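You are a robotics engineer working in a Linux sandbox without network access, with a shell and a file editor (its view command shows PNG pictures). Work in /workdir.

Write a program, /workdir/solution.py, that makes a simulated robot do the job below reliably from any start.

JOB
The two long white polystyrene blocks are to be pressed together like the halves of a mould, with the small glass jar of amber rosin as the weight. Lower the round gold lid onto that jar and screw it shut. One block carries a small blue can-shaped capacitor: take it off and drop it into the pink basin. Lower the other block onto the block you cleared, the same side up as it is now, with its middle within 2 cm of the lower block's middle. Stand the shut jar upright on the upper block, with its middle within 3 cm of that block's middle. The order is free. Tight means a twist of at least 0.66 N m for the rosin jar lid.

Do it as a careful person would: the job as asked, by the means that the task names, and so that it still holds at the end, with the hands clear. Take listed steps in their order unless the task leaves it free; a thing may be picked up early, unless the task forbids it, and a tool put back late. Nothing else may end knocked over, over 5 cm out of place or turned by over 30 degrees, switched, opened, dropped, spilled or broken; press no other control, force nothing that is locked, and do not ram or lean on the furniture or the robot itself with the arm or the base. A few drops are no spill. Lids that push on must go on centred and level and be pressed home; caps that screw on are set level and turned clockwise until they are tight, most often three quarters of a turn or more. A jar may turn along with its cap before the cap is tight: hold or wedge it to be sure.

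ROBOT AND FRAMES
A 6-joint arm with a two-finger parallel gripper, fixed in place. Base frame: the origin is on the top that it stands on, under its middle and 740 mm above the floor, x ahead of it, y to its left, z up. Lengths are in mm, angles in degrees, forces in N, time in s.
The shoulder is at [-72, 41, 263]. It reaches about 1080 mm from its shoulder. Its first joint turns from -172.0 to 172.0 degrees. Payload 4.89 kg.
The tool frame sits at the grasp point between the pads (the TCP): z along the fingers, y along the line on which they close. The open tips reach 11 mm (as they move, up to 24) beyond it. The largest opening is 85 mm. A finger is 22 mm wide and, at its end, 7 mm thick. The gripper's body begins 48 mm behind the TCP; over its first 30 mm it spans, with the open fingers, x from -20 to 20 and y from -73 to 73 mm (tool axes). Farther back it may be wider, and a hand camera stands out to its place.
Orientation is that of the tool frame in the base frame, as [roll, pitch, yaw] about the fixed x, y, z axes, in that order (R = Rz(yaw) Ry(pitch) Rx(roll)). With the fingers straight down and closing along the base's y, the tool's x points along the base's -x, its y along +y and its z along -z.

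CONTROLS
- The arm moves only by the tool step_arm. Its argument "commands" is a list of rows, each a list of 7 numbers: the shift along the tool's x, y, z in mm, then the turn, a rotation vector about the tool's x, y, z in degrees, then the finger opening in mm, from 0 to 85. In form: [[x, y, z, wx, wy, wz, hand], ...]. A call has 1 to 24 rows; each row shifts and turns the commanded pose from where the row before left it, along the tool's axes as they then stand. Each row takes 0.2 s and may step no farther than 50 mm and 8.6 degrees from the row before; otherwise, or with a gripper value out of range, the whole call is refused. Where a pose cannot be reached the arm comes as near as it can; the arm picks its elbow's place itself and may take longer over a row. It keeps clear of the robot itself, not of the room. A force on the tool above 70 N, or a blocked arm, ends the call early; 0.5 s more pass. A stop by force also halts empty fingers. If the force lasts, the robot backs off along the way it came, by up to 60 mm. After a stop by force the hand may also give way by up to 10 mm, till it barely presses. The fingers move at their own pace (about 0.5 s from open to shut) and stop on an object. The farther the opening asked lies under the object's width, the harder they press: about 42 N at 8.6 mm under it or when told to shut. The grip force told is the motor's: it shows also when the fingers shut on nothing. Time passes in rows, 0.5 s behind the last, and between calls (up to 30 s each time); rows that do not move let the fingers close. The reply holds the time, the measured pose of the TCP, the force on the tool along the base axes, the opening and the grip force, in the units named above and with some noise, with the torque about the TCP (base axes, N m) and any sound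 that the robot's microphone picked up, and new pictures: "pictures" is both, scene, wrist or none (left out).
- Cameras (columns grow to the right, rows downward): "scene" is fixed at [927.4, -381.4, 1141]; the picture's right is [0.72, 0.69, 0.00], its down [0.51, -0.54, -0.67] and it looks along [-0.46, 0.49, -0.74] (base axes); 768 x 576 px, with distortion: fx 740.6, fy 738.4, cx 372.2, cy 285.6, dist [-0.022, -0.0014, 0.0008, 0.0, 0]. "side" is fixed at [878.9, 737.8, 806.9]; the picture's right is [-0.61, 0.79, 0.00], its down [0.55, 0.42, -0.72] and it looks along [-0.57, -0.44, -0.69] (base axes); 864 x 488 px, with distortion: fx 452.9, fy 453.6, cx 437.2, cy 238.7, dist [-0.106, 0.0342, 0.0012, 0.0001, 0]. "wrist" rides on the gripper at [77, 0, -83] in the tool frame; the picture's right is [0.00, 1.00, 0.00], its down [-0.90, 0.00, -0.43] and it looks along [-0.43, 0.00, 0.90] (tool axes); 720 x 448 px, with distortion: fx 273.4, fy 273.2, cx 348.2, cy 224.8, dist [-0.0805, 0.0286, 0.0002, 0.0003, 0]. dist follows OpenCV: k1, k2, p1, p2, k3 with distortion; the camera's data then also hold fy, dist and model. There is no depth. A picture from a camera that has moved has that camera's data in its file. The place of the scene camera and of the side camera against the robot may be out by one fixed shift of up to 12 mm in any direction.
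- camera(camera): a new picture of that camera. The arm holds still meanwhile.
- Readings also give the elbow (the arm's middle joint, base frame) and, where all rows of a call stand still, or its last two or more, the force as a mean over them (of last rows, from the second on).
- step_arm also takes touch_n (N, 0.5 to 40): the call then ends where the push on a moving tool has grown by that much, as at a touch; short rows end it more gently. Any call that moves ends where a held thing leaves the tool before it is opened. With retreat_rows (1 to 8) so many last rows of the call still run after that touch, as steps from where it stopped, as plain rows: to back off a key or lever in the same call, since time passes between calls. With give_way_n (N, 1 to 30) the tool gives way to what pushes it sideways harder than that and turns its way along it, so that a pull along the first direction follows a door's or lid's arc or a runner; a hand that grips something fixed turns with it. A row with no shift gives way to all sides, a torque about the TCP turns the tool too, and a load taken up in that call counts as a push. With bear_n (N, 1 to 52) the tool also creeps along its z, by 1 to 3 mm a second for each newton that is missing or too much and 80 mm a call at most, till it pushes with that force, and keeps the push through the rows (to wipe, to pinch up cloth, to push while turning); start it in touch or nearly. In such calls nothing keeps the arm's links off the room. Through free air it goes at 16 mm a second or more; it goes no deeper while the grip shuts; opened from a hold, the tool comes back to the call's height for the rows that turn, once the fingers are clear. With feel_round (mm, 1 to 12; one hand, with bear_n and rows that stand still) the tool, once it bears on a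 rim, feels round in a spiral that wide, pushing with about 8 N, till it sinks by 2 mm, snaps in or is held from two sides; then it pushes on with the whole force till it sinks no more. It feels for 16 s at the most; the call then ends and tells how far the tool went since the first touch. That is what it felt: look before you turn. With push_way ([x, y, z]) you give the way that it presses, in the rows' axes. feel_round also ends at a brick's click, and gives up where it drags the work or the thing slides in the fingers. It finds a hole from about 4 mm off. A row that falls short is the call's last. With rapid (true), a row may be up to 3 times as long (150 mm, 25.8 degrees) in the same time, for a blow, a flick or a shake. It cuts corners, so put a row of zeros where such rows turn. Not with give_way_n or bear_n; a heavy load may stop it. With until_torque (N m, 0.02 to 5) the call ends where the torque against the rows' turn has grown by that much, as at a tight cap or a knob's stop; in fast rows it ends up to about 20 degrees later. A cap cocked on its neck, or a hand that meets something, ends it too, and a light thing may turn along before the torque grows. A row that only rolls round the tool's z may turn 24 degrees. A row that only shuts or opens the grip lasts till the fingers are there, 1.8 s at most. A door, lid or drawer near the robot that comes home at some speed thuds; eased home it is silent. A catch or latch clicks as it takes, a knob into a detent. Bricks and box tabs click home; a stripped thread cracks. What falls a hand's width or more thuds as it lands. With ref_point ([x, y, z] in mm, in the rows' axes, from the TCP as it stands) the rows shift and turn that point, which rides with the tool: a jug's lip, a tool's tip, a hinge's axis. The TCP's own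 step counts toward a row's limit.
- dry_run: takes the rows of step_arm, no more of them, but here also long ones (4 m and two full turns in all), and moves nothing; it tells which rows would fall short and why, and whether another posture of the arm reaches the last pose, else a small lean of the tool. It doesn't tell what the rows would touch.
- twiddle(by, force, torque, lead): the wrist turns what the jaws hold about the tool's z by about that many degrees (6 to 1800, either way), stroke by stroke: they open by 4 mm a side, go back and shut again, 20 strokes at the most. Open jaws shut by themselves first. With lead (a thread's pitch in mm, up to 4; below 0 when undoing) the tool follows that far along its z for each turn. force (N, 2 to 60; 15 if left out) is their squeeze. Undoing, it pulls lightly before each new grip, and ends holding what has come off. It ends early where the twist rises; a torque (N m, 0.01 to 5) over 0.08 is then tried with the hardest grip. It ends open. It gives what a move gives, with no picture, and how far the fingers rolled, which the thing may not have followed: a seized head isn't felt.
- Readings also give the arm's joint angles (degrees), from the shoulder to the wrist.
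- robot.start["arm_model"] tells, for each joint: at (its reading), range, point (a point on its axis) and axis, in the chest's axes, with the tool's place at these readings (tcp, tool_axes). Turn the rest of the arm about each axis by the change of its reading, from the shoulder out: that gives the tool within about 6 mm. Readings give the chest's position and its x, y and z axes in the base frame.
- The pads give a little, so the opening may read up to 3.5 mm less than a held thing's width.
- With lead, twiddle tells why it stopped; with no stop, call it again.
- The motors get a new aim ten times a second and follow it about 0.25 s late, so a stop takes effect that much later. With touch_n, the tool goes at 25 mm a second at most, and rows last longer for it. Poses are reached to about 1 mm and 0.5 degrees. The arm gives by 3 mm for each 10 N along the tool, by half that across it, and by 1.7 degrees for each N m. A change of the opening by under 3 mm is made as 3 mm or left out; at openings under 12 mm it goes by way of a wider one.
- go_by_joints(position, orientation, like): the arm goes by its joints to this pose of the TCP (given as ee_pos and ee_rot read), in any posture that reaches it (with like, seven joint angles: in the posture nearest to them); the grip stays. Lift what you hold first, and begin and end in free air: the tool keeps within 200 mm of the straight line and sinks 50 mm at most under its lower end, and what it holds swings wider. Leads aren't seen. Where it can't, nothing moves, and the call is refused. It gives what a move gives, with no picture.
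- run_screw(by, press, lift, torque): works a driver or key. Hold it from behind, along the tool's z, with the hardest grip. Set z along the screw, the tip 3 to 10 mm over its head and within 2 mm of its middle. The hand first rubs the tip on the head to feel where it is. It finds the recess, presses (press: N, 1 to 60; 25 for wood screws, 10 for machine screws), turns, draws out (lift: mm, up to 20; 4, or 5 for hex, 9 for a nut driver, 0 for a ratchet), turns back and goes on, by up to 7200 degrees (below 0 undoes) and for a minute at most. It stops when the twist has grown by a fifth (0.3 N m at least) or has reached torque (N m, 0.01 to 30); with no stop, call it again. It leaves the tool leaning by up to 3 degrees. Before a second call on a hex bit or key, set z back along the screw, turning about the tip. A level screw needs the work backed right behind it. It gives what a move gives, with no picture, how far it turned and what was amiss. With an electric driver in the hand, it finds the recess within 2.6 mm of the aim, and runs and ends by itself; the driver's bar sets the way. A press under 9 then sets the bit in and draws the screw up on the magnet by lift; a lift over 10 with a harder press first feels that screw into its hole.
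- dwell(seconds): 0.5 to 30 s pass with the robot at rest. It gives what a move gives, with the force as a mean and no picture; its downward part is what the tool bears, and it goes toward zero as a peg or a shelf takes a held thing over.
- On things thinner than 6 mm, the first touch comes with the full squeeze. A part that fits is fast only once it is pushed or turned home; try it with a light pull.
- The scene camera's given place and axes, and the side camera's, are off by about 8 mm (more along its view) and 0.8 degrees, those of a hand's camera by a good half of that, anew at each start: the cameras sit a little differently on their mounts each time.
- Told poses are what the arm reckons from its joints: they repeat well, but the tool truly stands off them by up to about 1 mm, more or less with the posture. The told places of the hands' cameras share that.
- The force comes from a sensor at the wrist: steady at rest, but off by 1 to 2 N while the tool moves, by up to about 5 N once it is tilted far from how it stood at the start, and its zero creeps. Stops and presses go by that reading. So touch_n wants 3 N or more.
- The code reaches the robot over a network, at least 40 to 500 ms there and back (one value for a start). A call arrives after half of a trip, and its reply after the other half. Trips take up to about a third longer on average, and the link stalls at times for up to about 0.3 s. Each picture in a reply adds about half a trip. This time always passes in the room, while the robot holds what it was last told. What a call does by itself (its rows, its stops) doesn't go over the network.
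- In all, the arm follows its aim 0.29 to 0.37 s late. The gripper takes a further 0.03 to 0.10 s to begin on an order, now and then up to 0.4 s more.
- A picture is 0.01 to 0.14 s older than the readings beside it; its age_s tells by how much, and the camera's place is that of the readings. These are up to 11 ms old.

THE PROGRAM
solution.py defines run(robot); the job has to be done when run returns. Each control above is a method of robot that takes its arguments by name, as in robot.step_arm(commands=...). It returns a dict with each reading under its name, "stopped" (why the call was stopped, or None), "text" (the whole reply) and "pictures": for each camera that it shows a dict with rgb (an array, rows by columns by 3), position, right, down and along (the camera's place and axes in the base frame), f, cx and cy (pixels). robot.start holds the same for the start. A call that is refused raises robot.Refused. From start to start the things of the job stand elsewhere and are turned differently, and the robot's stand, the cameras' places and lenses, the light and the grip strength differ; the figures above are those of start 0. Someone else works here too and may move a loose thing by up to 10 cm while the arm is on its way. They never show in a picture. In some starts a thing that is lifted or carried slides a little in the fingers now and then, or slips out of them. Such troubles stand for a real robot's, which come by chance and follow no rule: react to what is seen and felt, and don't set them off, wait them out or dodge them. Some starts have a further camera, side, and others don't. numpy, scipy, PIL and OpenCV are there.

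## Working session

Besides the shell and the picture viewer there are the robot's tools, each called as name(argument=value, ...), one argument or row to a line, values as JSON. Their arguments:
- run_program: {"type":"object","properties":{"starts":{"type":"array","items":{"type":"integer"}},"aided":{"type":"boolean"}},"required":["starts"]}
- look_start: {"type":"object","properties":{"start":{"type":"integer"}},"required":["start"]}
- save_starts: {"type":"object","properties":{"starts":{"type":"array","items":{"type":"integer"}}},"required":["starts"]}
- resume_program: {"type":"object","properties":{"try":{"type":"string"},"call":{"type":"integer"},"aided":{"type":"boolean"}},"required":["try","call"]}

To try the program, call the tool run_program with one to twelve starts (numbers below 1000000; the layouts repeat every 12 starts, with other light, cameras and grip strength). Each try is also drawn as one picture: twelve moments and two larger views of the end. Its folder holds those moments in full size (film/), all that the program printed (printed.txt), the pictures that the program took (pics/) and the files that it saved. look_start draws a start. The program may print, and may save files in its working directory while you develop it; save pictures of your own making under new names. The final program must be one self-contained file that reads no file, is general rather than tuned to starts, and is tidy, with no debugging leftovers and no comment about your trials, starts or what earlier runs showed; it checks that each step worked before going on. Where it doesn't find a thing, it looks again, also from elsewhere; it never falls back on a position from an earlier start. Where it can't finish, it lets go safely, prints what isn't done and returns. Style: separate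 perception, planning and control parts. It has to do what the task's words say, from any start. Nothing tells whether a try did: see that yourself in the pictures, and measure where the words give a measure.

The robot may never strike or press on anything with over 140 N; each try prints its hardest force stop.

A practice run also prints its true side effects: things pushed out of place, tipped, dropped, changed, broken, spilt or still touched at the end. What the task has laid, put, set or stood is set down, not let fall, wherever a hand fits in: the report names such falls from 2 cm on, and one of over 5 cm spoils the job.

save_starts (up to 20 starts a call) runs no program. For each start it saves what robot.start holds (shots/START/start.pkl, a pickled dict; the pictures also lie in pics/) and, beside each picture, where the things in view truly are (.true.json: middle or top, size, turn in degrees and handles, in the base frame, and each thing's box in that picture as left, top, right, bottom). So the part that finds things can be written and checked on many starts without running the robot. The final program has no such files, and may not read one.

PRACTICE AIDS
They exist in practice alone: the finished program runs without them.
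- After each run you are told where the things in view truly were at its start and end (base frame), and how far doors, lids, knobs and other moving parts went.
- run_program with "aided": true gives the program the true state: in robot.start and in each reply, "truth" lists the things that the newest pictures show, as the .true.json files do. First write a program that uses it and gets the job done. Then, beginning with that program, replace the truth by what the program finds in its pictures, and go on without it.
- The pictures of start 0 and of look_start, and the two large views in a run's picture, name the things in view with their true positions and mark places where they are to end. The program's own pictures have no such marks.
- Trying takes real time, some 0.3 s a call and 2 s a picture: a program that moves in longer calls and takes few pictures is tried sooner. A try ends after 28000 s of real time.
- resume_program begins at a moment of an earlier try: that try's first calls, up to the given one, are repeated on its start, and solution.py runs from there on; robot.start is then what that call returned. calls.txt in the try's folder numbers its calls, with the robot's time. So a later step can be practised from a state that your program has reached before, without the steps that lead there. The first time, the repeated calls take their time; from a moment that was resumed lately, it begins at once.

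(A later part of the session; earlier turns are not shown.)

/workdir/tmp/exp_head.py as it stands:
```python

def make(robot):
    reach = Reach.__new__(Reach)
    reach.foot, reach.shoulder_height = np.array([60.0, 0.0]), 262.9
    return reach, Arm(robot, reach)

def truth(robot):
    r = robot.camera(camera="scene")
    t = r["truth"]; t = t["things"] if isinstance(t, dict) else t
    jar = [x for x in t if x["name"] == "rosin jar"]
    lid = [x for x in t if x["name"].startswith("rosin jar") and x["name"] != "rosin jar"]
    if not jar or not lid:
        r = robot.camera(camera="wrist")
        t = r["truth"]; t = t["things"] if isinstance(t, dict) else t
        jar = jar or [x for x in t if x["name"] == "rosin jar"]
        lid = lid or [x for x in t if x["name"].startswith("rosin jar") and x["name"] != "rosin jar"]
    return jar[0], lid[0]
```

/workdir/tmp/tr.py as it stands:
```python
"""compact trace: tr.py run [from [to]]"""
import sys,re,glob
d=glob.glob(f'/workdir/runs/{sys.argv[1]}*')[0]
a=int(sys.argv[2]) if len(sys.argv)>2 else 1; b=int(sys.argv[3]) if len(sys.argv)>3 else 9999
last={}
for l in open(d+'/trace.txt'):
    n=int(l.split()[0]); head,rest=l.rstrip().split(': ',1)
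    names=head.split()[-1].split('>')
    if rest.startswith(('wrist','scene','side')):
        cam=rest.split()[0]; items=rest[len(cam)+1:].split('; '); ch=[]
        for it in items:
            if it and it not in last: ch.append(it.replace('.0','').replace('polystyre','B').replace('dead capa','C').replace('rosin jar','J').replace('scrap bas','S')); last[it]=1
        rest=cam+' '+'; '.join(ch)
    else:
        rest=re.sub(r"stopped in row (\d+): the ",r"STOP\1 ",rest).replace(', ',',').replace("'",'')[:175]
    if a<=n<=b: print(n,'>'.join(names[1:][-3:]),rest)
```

```bash
cd /workdir
python tmp/tr.py 027_start10 | grep -n "" | sed -n '/examine>view/!p;/examine>view.*\[/p' | awk -F: '$1>=255' | cut -d: -f2- | cut -c1-190 | head -60
```

```text
255 search>travel>move t=540.1 n=11  p=[40.6,463.8,340.3] r=[-180.0,-0.1,-104.6] F=[0.6,-0.1,-0.4] Tz=0.02 o=60.0/29.2
256 examine>search>view wrist B [41, 463, 297] y-15 t0
257 search>travel>move t=544.3 n=10  p=[312.1,465.0,339.7] r=[-179.9,-0.3,-132.9] F=[-0.2,0.0,-0.2] Tz=0.03 o=60.0/28.7
258 examine>search>view wrist B [312, 464, 294] y-43 t0
259 search>travel>move t=548.5 n=10  p=[175.6,697.5,341.1] r=[179.9,0.2,-110.6] F=[0.1,-0.3,-0.7] Tz=0.03 o=60.0/28.4
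260 examine>search>view wrist B [176, 697, 295] y-21 t0
261 search>travel>move t=552.6 n=10  p=[-93.1,696.4,339.7] r=[179.9,-0.1,-88.3] F=[0.2,-0.1,-0.4] Tz=0.03 o=60.0/28.3
262 examine>search>view wrist B [-93, 695, 294] y2 t0
263 search>travel>move t=556.6 n=10  p=[-227.4,463.7,338.4] r=[180.0,0.2,-72.1] F=[0.2,0.0,-0.2] Tz=0.02 o=60.0/28.5
264 examine>search>view wrist B [-228, 463, 293] y18 t0
265 rest t=559.2 n=3  p=[-228.4,463.6,338.4] r=[180.0,0.2,-72.2] F=[0.3,-0.1,-0.7] Tz=0.02 o=60.0/28.4
266 rise>move t=560.4 n=1  p=[-228.3,463.7,353.4] r=[180.0,0.2,-72.2] F=[0.0,-0.4,-1.1] Tz=0.01 o=60.0/28.6
267 lower_onto>travel>move t=564.7 n=16  p=[-2.7,521.9,109.6] r=[-179.9,0.3,-179.4] F=[0.1,-0.1,-0.1] Tz=0.05 o=60.0/28.6
268 lower_onto>settle>move t=566.0 n=1  p=[-3.8,521.5,108.3] r=[-179.9,0.3,-179.4] F=[0.6,-0.1,-0.5] Tz=0.04 o=60.0/28.5
269 lower_onto>feel_down t=567.9 n=12 {touch_n: 5.0} p=[-3.8,521.7,95.8] r=[179.8,-0.2,-179.4] F=[0.0,0.0,0.5] Tz=0.05 o=60.0/28.6 STOP5 force on the tool changed by
270 let_go>set_opening>rest t=569.7 n=3  p=[-3.7,521.6,95.8] r=[179.9,-0.2,-179.4] F=[0.2,-0.3,0.1] Tz=0.04 o=81.9/0.0
271 let_go>rise>move t=571.5 n=4  p=[-3.8,521.0,159.7] r=[179.8,-0.2,-179.4] F=[0.0,-0.2,0.0] Tz=0.04 o=81.9/0.0
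272 move t=573.2 n=3  p=[-4.0,521.7,270.4] r=[-179.8,0.1,-179.2] F=[0.3,-0.1,-0.1] Tz=0.01 o=81.9/0.0
273 take>set_opening>rest t=574.9 n=3  p=[-3.9,521.8,270.0] r=[-179.7,0.1,-179.2] F=[0.0,0.0,0.0] Tz=0.02 o=84.8/0.0
274 examine>travel>move t=576.2 n=1  p=[-4.8,521.6,250.4] r=[179.8,-0.1,-179.2] F=[0.0,-0.2,-0.1] Tz=0.04 o=84.8/0.2
275 take>examine>view wrist B [-5, 522, 45] y-89 t0
276 take>travel>move t=578.5 n=3  p=[-4.1,521.4,132.8] r=[-179.8,0.1,-179.2] F=[-0.4,0.0,0.1] Tz=0.04 o=81.9/0.0
277 take>feel_down t=582.7 n=16 {touch_n: 4.0} p=[-4.1,521.4,75.3] r=[-179.9,0.1,-179.2] F=[-0.3,0.0,0.0] Tz=0.04 o=81.9/0.1
278 grip>set_opening>rest t=584.6 n=3  p=[-4.0,521.4,75.8] r=[179.6,-0.1,-179.2] F=[-0.2,-0.2,1.2] Tz=0.01 o=60.0/22.6
279 search>travel>move t=588.4 n=14  p=[-0.7,519.4,280.3] r=[-179.8,-0.4,-98.5] F=[-0.7,-0.3,-0.9] Tz=0.03 o=60.0/28.7
280 examine>search>view wrist B [-1, 519, 250] y-9 t0
281 search>travel>move t=593.2 n=14  p=[-0.8,519.7,279.9] r=[179.9,-0.4,152.1] F=[-0.2,-0.7,-0.4] Tz=0.01 o=60.0/28.6
282 examine>search>view wrist B [-2, 520, 249] y-118 t0
283 examine>search>search_poses scene 
284 examine>search>search_poses side 
285 examine>search>search_poses wrist 
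286 search>travel>move t=603.0 n=14  p=[315.0,340.4,341.8] r=[-179.6,0.0,-145.2] F=[-0.2,0.0,-0.4] Tz=0.04 o=60.0/28.6
287 examine>search>view wrist B [315, 340, 306] y-55 t1
288 search>travel>move t=610.0 n=24  p=[543.7,-93.1,340.0] r=[180.0,-0.4,152.7] F=[0.0,0.6,-0.3] Tz=0.03 o=60.0/28.8
289 search>travel>move t=615.9 n=24  p=[204.3,-538.9,338.1] r=[-180.0,-0.2,90.7] F=[-0.1,0.0,-0.4] Tz=0.03 o=60.0/28.9
290 search>travel>move t=619.0 n=24  p=[-52.7,-574.1,338.0] r=[-179.9,-0.2,65.5] F=[-0.2,-0.4,-0.1] Tz=0.02 o=60.0/29.2
291 search>travel>move t=620.3 n=4  p=[-52.4,-574.1,339.1] r=[-179.8,-0.2,65.0] F=[0.3,0.0,-0.5] Tz=0.02 o=60.0/28.9
292 examine>search>view wrist B [-52, -573, 293] y155 t0
293 search>travel>move t=627.1 n=24  p=[523.0,-460.6,339.1] r=[179.8,-0.1,123.1] F=[0.0,-0.3,0.3] Tz=0.03 o=60.0/28.6
294 search>travel>move t=633.0 n=24  p=[769.2,144.3,340.0] r=[180.0,0.0,-179.3] F=[0.1,-0.2,-0.4] Tz=0.03 o=60.0/28.2
295 search>travel>move t=634.3 n=1  p=[765.5,174.3,340.0] r=[179.9,0.0,-176.6] F=[0.2,-0.1,-0.1] Tz=0.03 o=60.0/28.0
296 examine>search>view wrist B [765, 174, 291] y-87 t0
297 search>travel>move t=641.1 n=24  p=[268.8,506.9,340.4] r=[180.0,-0.1,-127.1] F=[0.2,-0.3,-0.2] Tz=0.04 o=60.0/28.8
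298 search>travel>move t=644.4 n=11  p=[41.8,465.4,340.7] r=[179.8,-0.3,-104.7] F=[0.8,0.0,-0.7] Tz=0.04 o=60.0/28.4
299 examine>search>view wrist B [42, 465, 288] y-14 t0
300 search>travel>move t=648.4 n=10  p=[312.0,464.2,341.2] r=[179.8,0.4,-133.0] F=[-0.5,-0.2,-0.4] Tz=0.02 o=60.0/29.3
301 examine>search>view wrist B [312, 464, 288] y-43 t1
302 search>travel>move t=652.6 n=10  p=[176.2,697.8,338.7] r=[-179.9,0.0,-110.4] F=[-0.1,-0.4,0.1] Tz=0.02 o=60.0/28.9
303 examine>search>view wrist B [176, 697, 286] y-20 t0
304 search>travel>move t=656.6 n=10  p=[-93.4,697.8,339.7] r=[-180.0,-0.2,-88.3] F=[0.2,-0.4,-0.1] Tz=0.04 o=60.0/28.9
305 examine>search>view wrist B [-94, 697, 281] y2 t0
306 search>travel>move t=660.6 n=10  p=[-229.3,463.4,340.3] r=[-179.8,0.0,-72.6] F=[0.1,-0.8,0.1] Tz=0.04 o=60.0/28.5
307 examine>search>view wrist B [-229, 463, 281] y17 t0
308 rest t=663.2 n=3  p=[-229.2,463.7,340.3] r=[-179.9,-0.1,-72.6] F=[0.3,-0.5,-0.2] Tz=0.03 o=60.0/28.4
309 rise>move t=664.4 n=1  p=[-228.9,463.5,355.1] r=[-179.9,-0.1,-72.6] F=[0.3,-0.3,-0.7] Tz=0.03 o=60.0/28.9
310 lower_onto>travel>move t=668.7 n=16  p=[-5.4,523.2,108.0] r=[-179.9,-0.3,-179.1] F=[-0.4,0.1,-0.2] Tz=0.03 o=60.0/28.9
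311 lower_onto>settle>move t=669.9 n=1  p=[-4.5,521.5,109.1] r=[-179.9,-0.3,-179.1] F=[-0.1,0.1,-0.1] Tz=0.04 o=60.0/29.0
312 lower_onto>settle>move t=671.1 n=1  p=[-3.5,521.1,108.8] r=[179.9,0.2,-179.0] F=[0.0,-0.2,-0.2] Tz=0.03 o=60.0/28.7
313 lower_onto>settle>move t=672.4 n=1  p=[-4.8,521.6,108.9] r=[-179.9,-0.3,-179.5] F=[-0.5,-0.1,-0.2] Tz=0.04 o=60.0/28.5
314 lower_onto>feel_down t=674.0 n=12 {touch_n: 5.0} p=[-4.1,522.1,104.1] r=[180.0,-0.3,-179.5] F=[0.2,0.0,1.0] Tz=0.05 o=60.0/28.6 STOP3 force on the tool changed by
```

View /workdir/runs/027_start10/film.png

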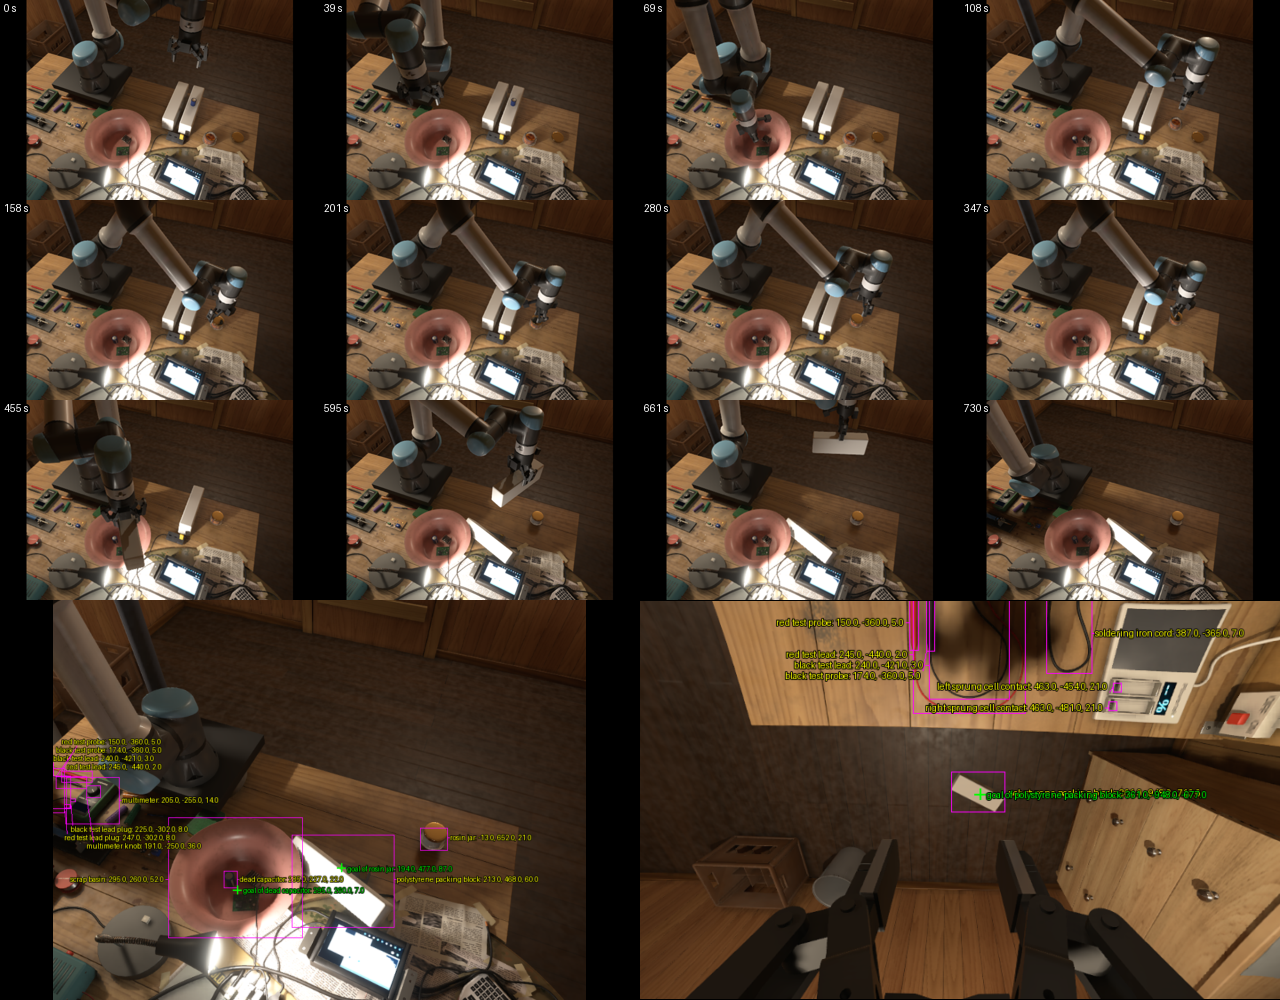

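```bash
cd /workdir && ls && wc -l src/*.py && cat src/0_head.py
```

```text
build.sh
exp.sh
pics
runs
shots
solution.py
src
start0
tmp
  193 src/0_head.py
  412 src/1_perception.py
  229 src/2_planning.py
  150 src/3_control.py
  430 src/4_job.py
   45 src/dev_trace.py
 1459 total
"""Clear one foam block, stack the other on it and weigh them down with the shut rosin jar.

Lengths are in mm, angles in degrees, forces in N and torques in N m, all in the base frame.
The parts, in order: geometry, perception, planning, control and the job itself.
"""
import itertools
import math
from dataclasses import dataclass, replace

import cv2
import numpy as np
from scipy.linalg import eigh
from scipy.optimize import least_squares
from scipy.spatial.transform import Rotation


class Setback(Exception):
    """A step did not go as planned; it may be tried again after a fresh look."""


# ======================================================================================
# Geometry
# ======================================================================================

def wrap(angle, period=360.0):
    return (angle + period / 2) % period - period / 2


def direction(angle):
    return np.array([math.cos(math.radians(angle)), math.sin(math.radians(angle))])


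def bearing(vector):
    return math.degrees(math.atan2(vector[1], vector[0]))


def turned(vector, angle):
    return vector[0] * direction(angle) + vector[1] * direction(angle + 90)


def distance(a, b):
    return np.linalg.norm(np.asarray(a) - b, axis=-1)


def at_height(xy, z):
    xy = np.asarray(xy, float)
    return np.concatenate([xy, np.full(xy.shape[:-1] + (1,), z)], axis=-1)


def grid(centre, span, cell):
    """Level square grid round centre; the first index runs along x, the second along y."""
    steps = np.arange(-round(span / cell), round(span / cell) + 1) * float(cell)
    return centre + np.stack(np.meshgrid(steps, steps, indexing="ij"), axis=-1)


def circle(radius, count=48):
    return radius * np.array([direction(a) for a in np.arange(count) * 360 / count])


def lattice(xs, ys, zs):
    return np.stack(np.meshgrid(xs, ys, zs), axis=-1).reshape(-1, 3).astype(float)


@dataclass(frozen=True)
class Solid:
    """A box that is grown by radius across its z; with no length and width, it is a drum."""
    centre: np.ndarray
    axes: np.ndarray
    half: np.ndarray
    radius: float = 0.0

    def gap(self, points):
        beyond = np.maximum(np.abs((points - self.centre) @ self.axes) - self.half, 0)
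        across = np.maximum(np.hypot(beyond[..., 0], beyond[..., 1]) - self.radius, 0)
        return np.hypot(across, beyond[..., 2])

    def hides(self, points, eye, margin=3.0):
        """Which of the points lie behind this solid's bounding box, seen from eye."""
        half = self.half + [self.radius, self.radius, 0] + margin
        start = (eye - self.centre) @ self.axes
        rays = (points - eye) @ self.axes + 1e-9
        crossings = np.sort([(-half - start) / rays, (half - start) / rays], axis=0)
        enters, leaves = crossings[0].max(axis=-1), crossings[1].min(axis=-1)
        return (enters < leaves) & (enters < 1) & (leaves > 0)

    def samples(self, apart=14.0):
        """Points spread through the solid, out to its edges."""
        spans = [np.linspace(-h, h, math.ceil(2 * h / apart) + 1) for h in self.half]
        points = lattice(*spans)
        if self.radius:
            points = (points[:, None] + at_height(circle(self.radius, 12), 0)).reshape(-1, 3)
        return points @ self.axes.T + self.centre


@dataclass(frozen=True)
class Kind:
    """The size of a kind of thing: half its length and width, or its radius, and its height."""
    half_length: float
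    half_width: float
    radius: float
    height: float

    @property
    def width(self):
        return 2 * (self.half_width + self.radius)


BLOCK = Kind(130.0, 30.0, 0.0, 90.0)
CAN = Kind(0.0, 0.0, 12.5, 36.0)
LYING_CAN = Kind(18.0, 12.5, 0.0, 25.0)
JAR = Kind(0.0, 0.0, 32.0, 41.0)
LID = Kind(0.0, 0.0, 28.5, 9.0)
SHUT_JAR = Kind(0.0, 0.0, 32.0, 43.5)
BASIN = Kind(0.0, 0.0, 144.0, 103.0)
BLOCK_BEVEL = 3.5
MOUTH_RADIUS, ROSIN_RADIUS, ROSIN_HEIGHT = 22.5, 24.0, 22.0


@dataclass(frozen=True)
class Thing:
    """A thing in its place: its middle, the height of its underside and its long direction."""
    kind: Kind
    xy: np.ndarray
    z: float = 0.0
    yaw: float = 0.0

    @property
    def top(self):
        return self.z + self.kind.height

    @property
    def axes(self):
        c, s = direction(self.yaw)
        return np.array([[c, -s, 0], [s, c, 0], [0, 0, 1]])

    @property
    def solid(self):
        kind = self.kind
        half = np.array([kind.half_length, kind.half_width, kind.height / 2])
        return Solid(at_height(self.xy, self.z + half[2]), self.axes, half, kind.radius)

    def gap(self, xy):
        """Level distance of points from the thing's footprint."""
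        return self.solid.gap(at_height(xy, self.top))

    def to_base(self, points):
        return points @ self.axes.T + at_height(self.xy, self.z)

    def to_local(self, points):
        return (points - at_height(self.xy, self.z)) @ self.axes

    def nudged(self, change):
        return replace(self, xy=self.xy + change[:2], yaw=self.yaw + change[2])


@dataclass(frozen=True)
class Pose:
    """The tool with its fingers down: its camera points to heading, its tips swing there by lean."""
    xy: np.ndarray
    z: float
    heading: float
    lean: float = 0.0

    @property
    def point(self):
        return at_height(self.xy, self.z)

    @property
    def axes(self):
        return Rotation.from_euler("ZXY", [self.heading, 180, self.lean], degrees=True).as_matrix()

    def raised(self, lift):
        return replace(self, z=self.z + lift)


PAD_HALF_WIDTH = 11.0


def tip_reach(opening):
    """How far the fingertips reach beyond the TCP; they swing on links as they open."""
    return math.sqrt(57.0 ** 2 - (opening / 2 - 6) ** 2) - 32.8


def hand_solids(pose, opening):
    """The pads, the fingers' knees, the knuckles, the body and, last, the camera."""
    tip, axes = tip_reach(opening), pose.axes
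    parts = [((0, side * (opening / 2 + 4), tip - 19), (PAD_HALF_WIDTH, 4, 19)) for side in (-1, 1)]
    parts += [((0, side * (opening / 2 + 12), tip - 50), (14, 14, 12)) for side in (-1, 1)]
    parts += [((0, 0, -63), (20, 73, 15)), ((-7, 0, -130), (47, 40, 50)),
              ((73, 0, -98), (33, 24, 22))]
    return [Solid(pose.point + axes @ centre, axes, np.array(half, float)) for centre, half in parts]
```

```bash
cd /workdir && cat src/3_control.py && cat src/dev_trace.py && cat build.sh exp.sh
```

```text
# ======================================================================================
# Control
# ======================================================================================

@dataclass(frozen=True)
class Stroke:
    """What the wrist felt at the end of a tightening stroke."""
    press: float
    twist: float
    whole: bool         # it ran to its end with the fingertips on the lid
    too_hard: bool      # the press reached the arm's limit


class Arm:
    """Moves the tool by rows and tells what it feels."""
    SQUEEZE = 9.0       # opening asked under a thing's width for the full grip

    def __init__(self, robot, reach):
        self.robot, self.reach = robot, reach
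        self.state = robot.start
        self.order = min(85.0, robot.start["opening"])

    @property
    def axes(self):
        return Rotation.from_euler("xyz", self.state["ee_rot"], degrees=True).as_matrix()

    @property
    def pose(self):
        _, y, z = self.axes.T
        heading = bearing(y) + 90
        lean = math.degrees(math.asin(z[:2] @ direction(heading)))
        return Pose(np.array(self.state["ee_pos"][:2]), self.state["ee_pos"][2], heading, lean)

    @property
    def opening(self):
        return float(np.clip(self.state["opening"], 0, 85))

    def holds(self, kind):
        return -4 < self.opening - kind.width < 3 and self.state["grasp_force"] > 8

    def picture(self, camera):
        return self.robot.camera(camera=camera)["pictures"][camera]

    def send(self, rows, **options):
        """Run rows until one is stopped; returns why, or None."""
        for first in range(0, len(rows), 24):
            commands = [[float(value) for value in row] for row in rows[first:first + 24]]
            try:
                self.state = self.robot.step_arm(commands=commands, **options)
            except self.robot.Refused as refusal:
                raise Setback(f"a move was refused: {refusal}") from refusal
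            if self.state["stopped"]:
                return self.state["stopped"]
        return None

    def rows_through(self, poses):
        point, axes, rows = self.pose.point, self.axes, []
        for pose in poses:
            turn = Rotation.from_matrix(axes.T @ pose.axes).as_rotvec(degrees=True)
            parts = max(1, math.ceil(distance(pose.point, point) / 49), math.ceil(distance(turn, 0) / 8.5))
            for _ in range(parts):
                rows.append([*(axes.T @ (pose.point - point)) / parts, *turn / parts, self.order])
                axes = axes @ Rotation.from_rotvec(turn / parts, degrees=True).as_matrix()
            point = pose.point
        return rows

    def move(self, *waypoints, step=40.0):
        """Go through free air."""
        poses = [self.pose]
        for waypoint in waypoints:
            poses += self.reach.route(poses[-1], waypoint, step)
        stopped = self.send(self.rows_through(poses[1:]))
        if stopped:
            raise Setback(f"a move was cut short ({stopped})")

    def settle(self, goal, within=0.5):
        """Take up what a move has left over."""
        for _ in range(3):
            if distance(self.pose.point, goal.point) < within:
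                return
            self.move(goal, step=5.0)
        if distance(self.pose.point, goal.point) > 4:
            raise Setback("the arm did not reach its pose")

    def feel_down(self, goal, force=4.0):
        """Go down to goal, slowly at the end; returns whether something was touched first."""
        start = self.pose
        slow = goal.raised(min(9.0, start.z - goal.z))
        poses = self.reach.route(start, slow, 5.0) + self.reach.route(slow, goal, 1.5)
        return bool(self.send(self.rows_through(poses), touch_n=force))

    def rise(self, lift, step=20.0):
        self.move(self.pose.raised(lift), step=step)

    def rest(self, rows=3, **options):
        return self.send([[0, 0, 0, 0, 0, 0, self.order]] * rows, **options)

    def set_opening(self, opening):
        if abs(opening - self.order) > 0.1 or abs(opening - self.opening) > 3:
            self.order = opening
            self.rest(3)

    def grip(self, kind):
        self.set_opening(kind.width - self.SQUEEZE)
        return self.holds(kind)

    def feel_round(self):
        """Circle with a light press until the held lid drops over the neck on whose rim it lies."""
        self.rest(3, bear_n=8, feel_round=4)
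        print("feel", self.state["stopped"])
        self.unload()

    def run_down(self):
        """Turn the gripped lid clockwise under a light press until it comes up against its seat."""
        self.rest(3, bear_n=8)
        self.send([[0, 0, 0, 0, 0, 3, self.order]] * 3 + [[0, 0, 0, 0, 0, 10, self.order]] * 18,
                  bear_n=17, until_torque=0.13)
        self.unload()

    def unload(self):
        """Back off until the tool no longer presses."""
        for _ in range(4):
            press = self.state["contact_force"][2]
            if press < 6:
                return
            self.send([[0, 0, -press / 5, 0, 0, 0, self.order]] * 2)

    def press_and_twist(self, depth, torque):
        """With the fingertips on a lid, press it by aiming depth mm lower, turn it and lift off.

        The press holds the jar still on the bench. It bends the arm outwards, so the rows lean
        against that; and it is brief, or the fingertips would creep apart and off the lid.
        """
        swing = self.reach.solve(self.pose)[0]
        outward, across = (self.axes.T @ at_height(direction(swing + a), 0) for a in (0, 90))
        ramp = depth / 4 * np.concatenate([[0, 0, 1] - 0.1 * outward, 0.04 * across])
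        rows = [[0, 0, 0, 0, 0, 1, self.order]] + [[*ramp, self.order]] * 4
        rows += [[0, 0, 0, 0, 0, turn, self.order] for turn in (6, 14, 20, 20)]
        stopped = self.send(rows, until_torque=torque) or ""
        stroke = Stroke(press=self.state["contact_force"][2],
                        twist=torque if "torque grew" in stopped else self.state["torque"][2],
                        whole=not stopped and self.opening < LID.width - 5,
                        too_hard="limit" in stopped)
        print("twist", round(depth, 1), torque, self.state["contact_force"], self.state["torque"], self.opening, stopped[:50])
        if self.opening > LID.width - 5:
            self.order = 85.0
        back = 4 if stopped else 4 + depth / 2
        self.send([[0, 0, -lift, 0, 0, 0, self.order] for lift in (back, back, 10)])
        self.unload()
        return stroke


# ---- development trace (not part of the final program) ----
import inspect as _inspect
import time as _time
_run = run


class _Traced:
    def __init__(self, robot):
        self._robot, self.start, self.Refused = robot, robot.start, robot.Refused
        self._n = 0
        self._file = open("trace.txt", "w")
        self._cpu = _time.process_time()

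    def _note(self, text):
        names = [f.function for f in _inspect.stack(0)[2:] if f.filename.endswith("solution.py")]
        names = [n for n in names if n not in ("send", "picture", "attempt", "run", "<lambda>")]
        cpu = _time.process_time() - self._cpu
        self._n += 1
        self._file.write(f"{self._n:3d} cpu{cpu:4.1f} {'>'.join(names[::-1])}: {text}\n")
        self._file.flush()
        self._cpu = _time.process_time()

    def step_arm(self, commands, **options):
        r = self._robot.step_arm(commands=commands, **options)
        self._note(f"t={r['time_s']} n={len(commands)} {options or ''} p={r['ee_pos']} r={r['ee_rot']} F={r['contact_force']} "
                   f"Tz={r['torque'][2]} o={r['opening']}/{r['grasp_force']} {(r['stopped'] or '')[:50]}"
                   + (" SOUND " + str(r.get('sound') or r.get('sounds') or r.get('heard')) if ('sound' in r['text'] or 'heard' in r['text'] or 'thud' in r['text']) else ""))
        return r

    def camera(self, camera):
        r = self._robot.camera(camera=camera)
        truth = r.get("truth")
        text = camera
        if truth:
            things = truth["things"] if isinstance(truth, dict) else truth
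            text += " " + "; ".join(f"{t['name'][:9]} {t.get('centre')} y{t.get('yaw')} t{t.get('tilt')}" for t in things
                                    if any(k in t['name'] for k in ('jar', 'capac', 'block', 'basin')))
        self._note(text)
        return r


def run(robot):
    _run(_Traced(robot))
#!/bin/sh
# build.sh [out]   final build;   DEV=1 build.sh   with the call trace
cd /workdir && cat src/[0-9]*.py > ${1:-solution.py}
[ -n "$DEV" ] && cat src/dev_trace.py >> ${1:-solution.py}
exit 0
#!/bin/sh
cd /workdir && cat src/[0-3]*.py tmp/exp_head.py $1 > solution.py
```

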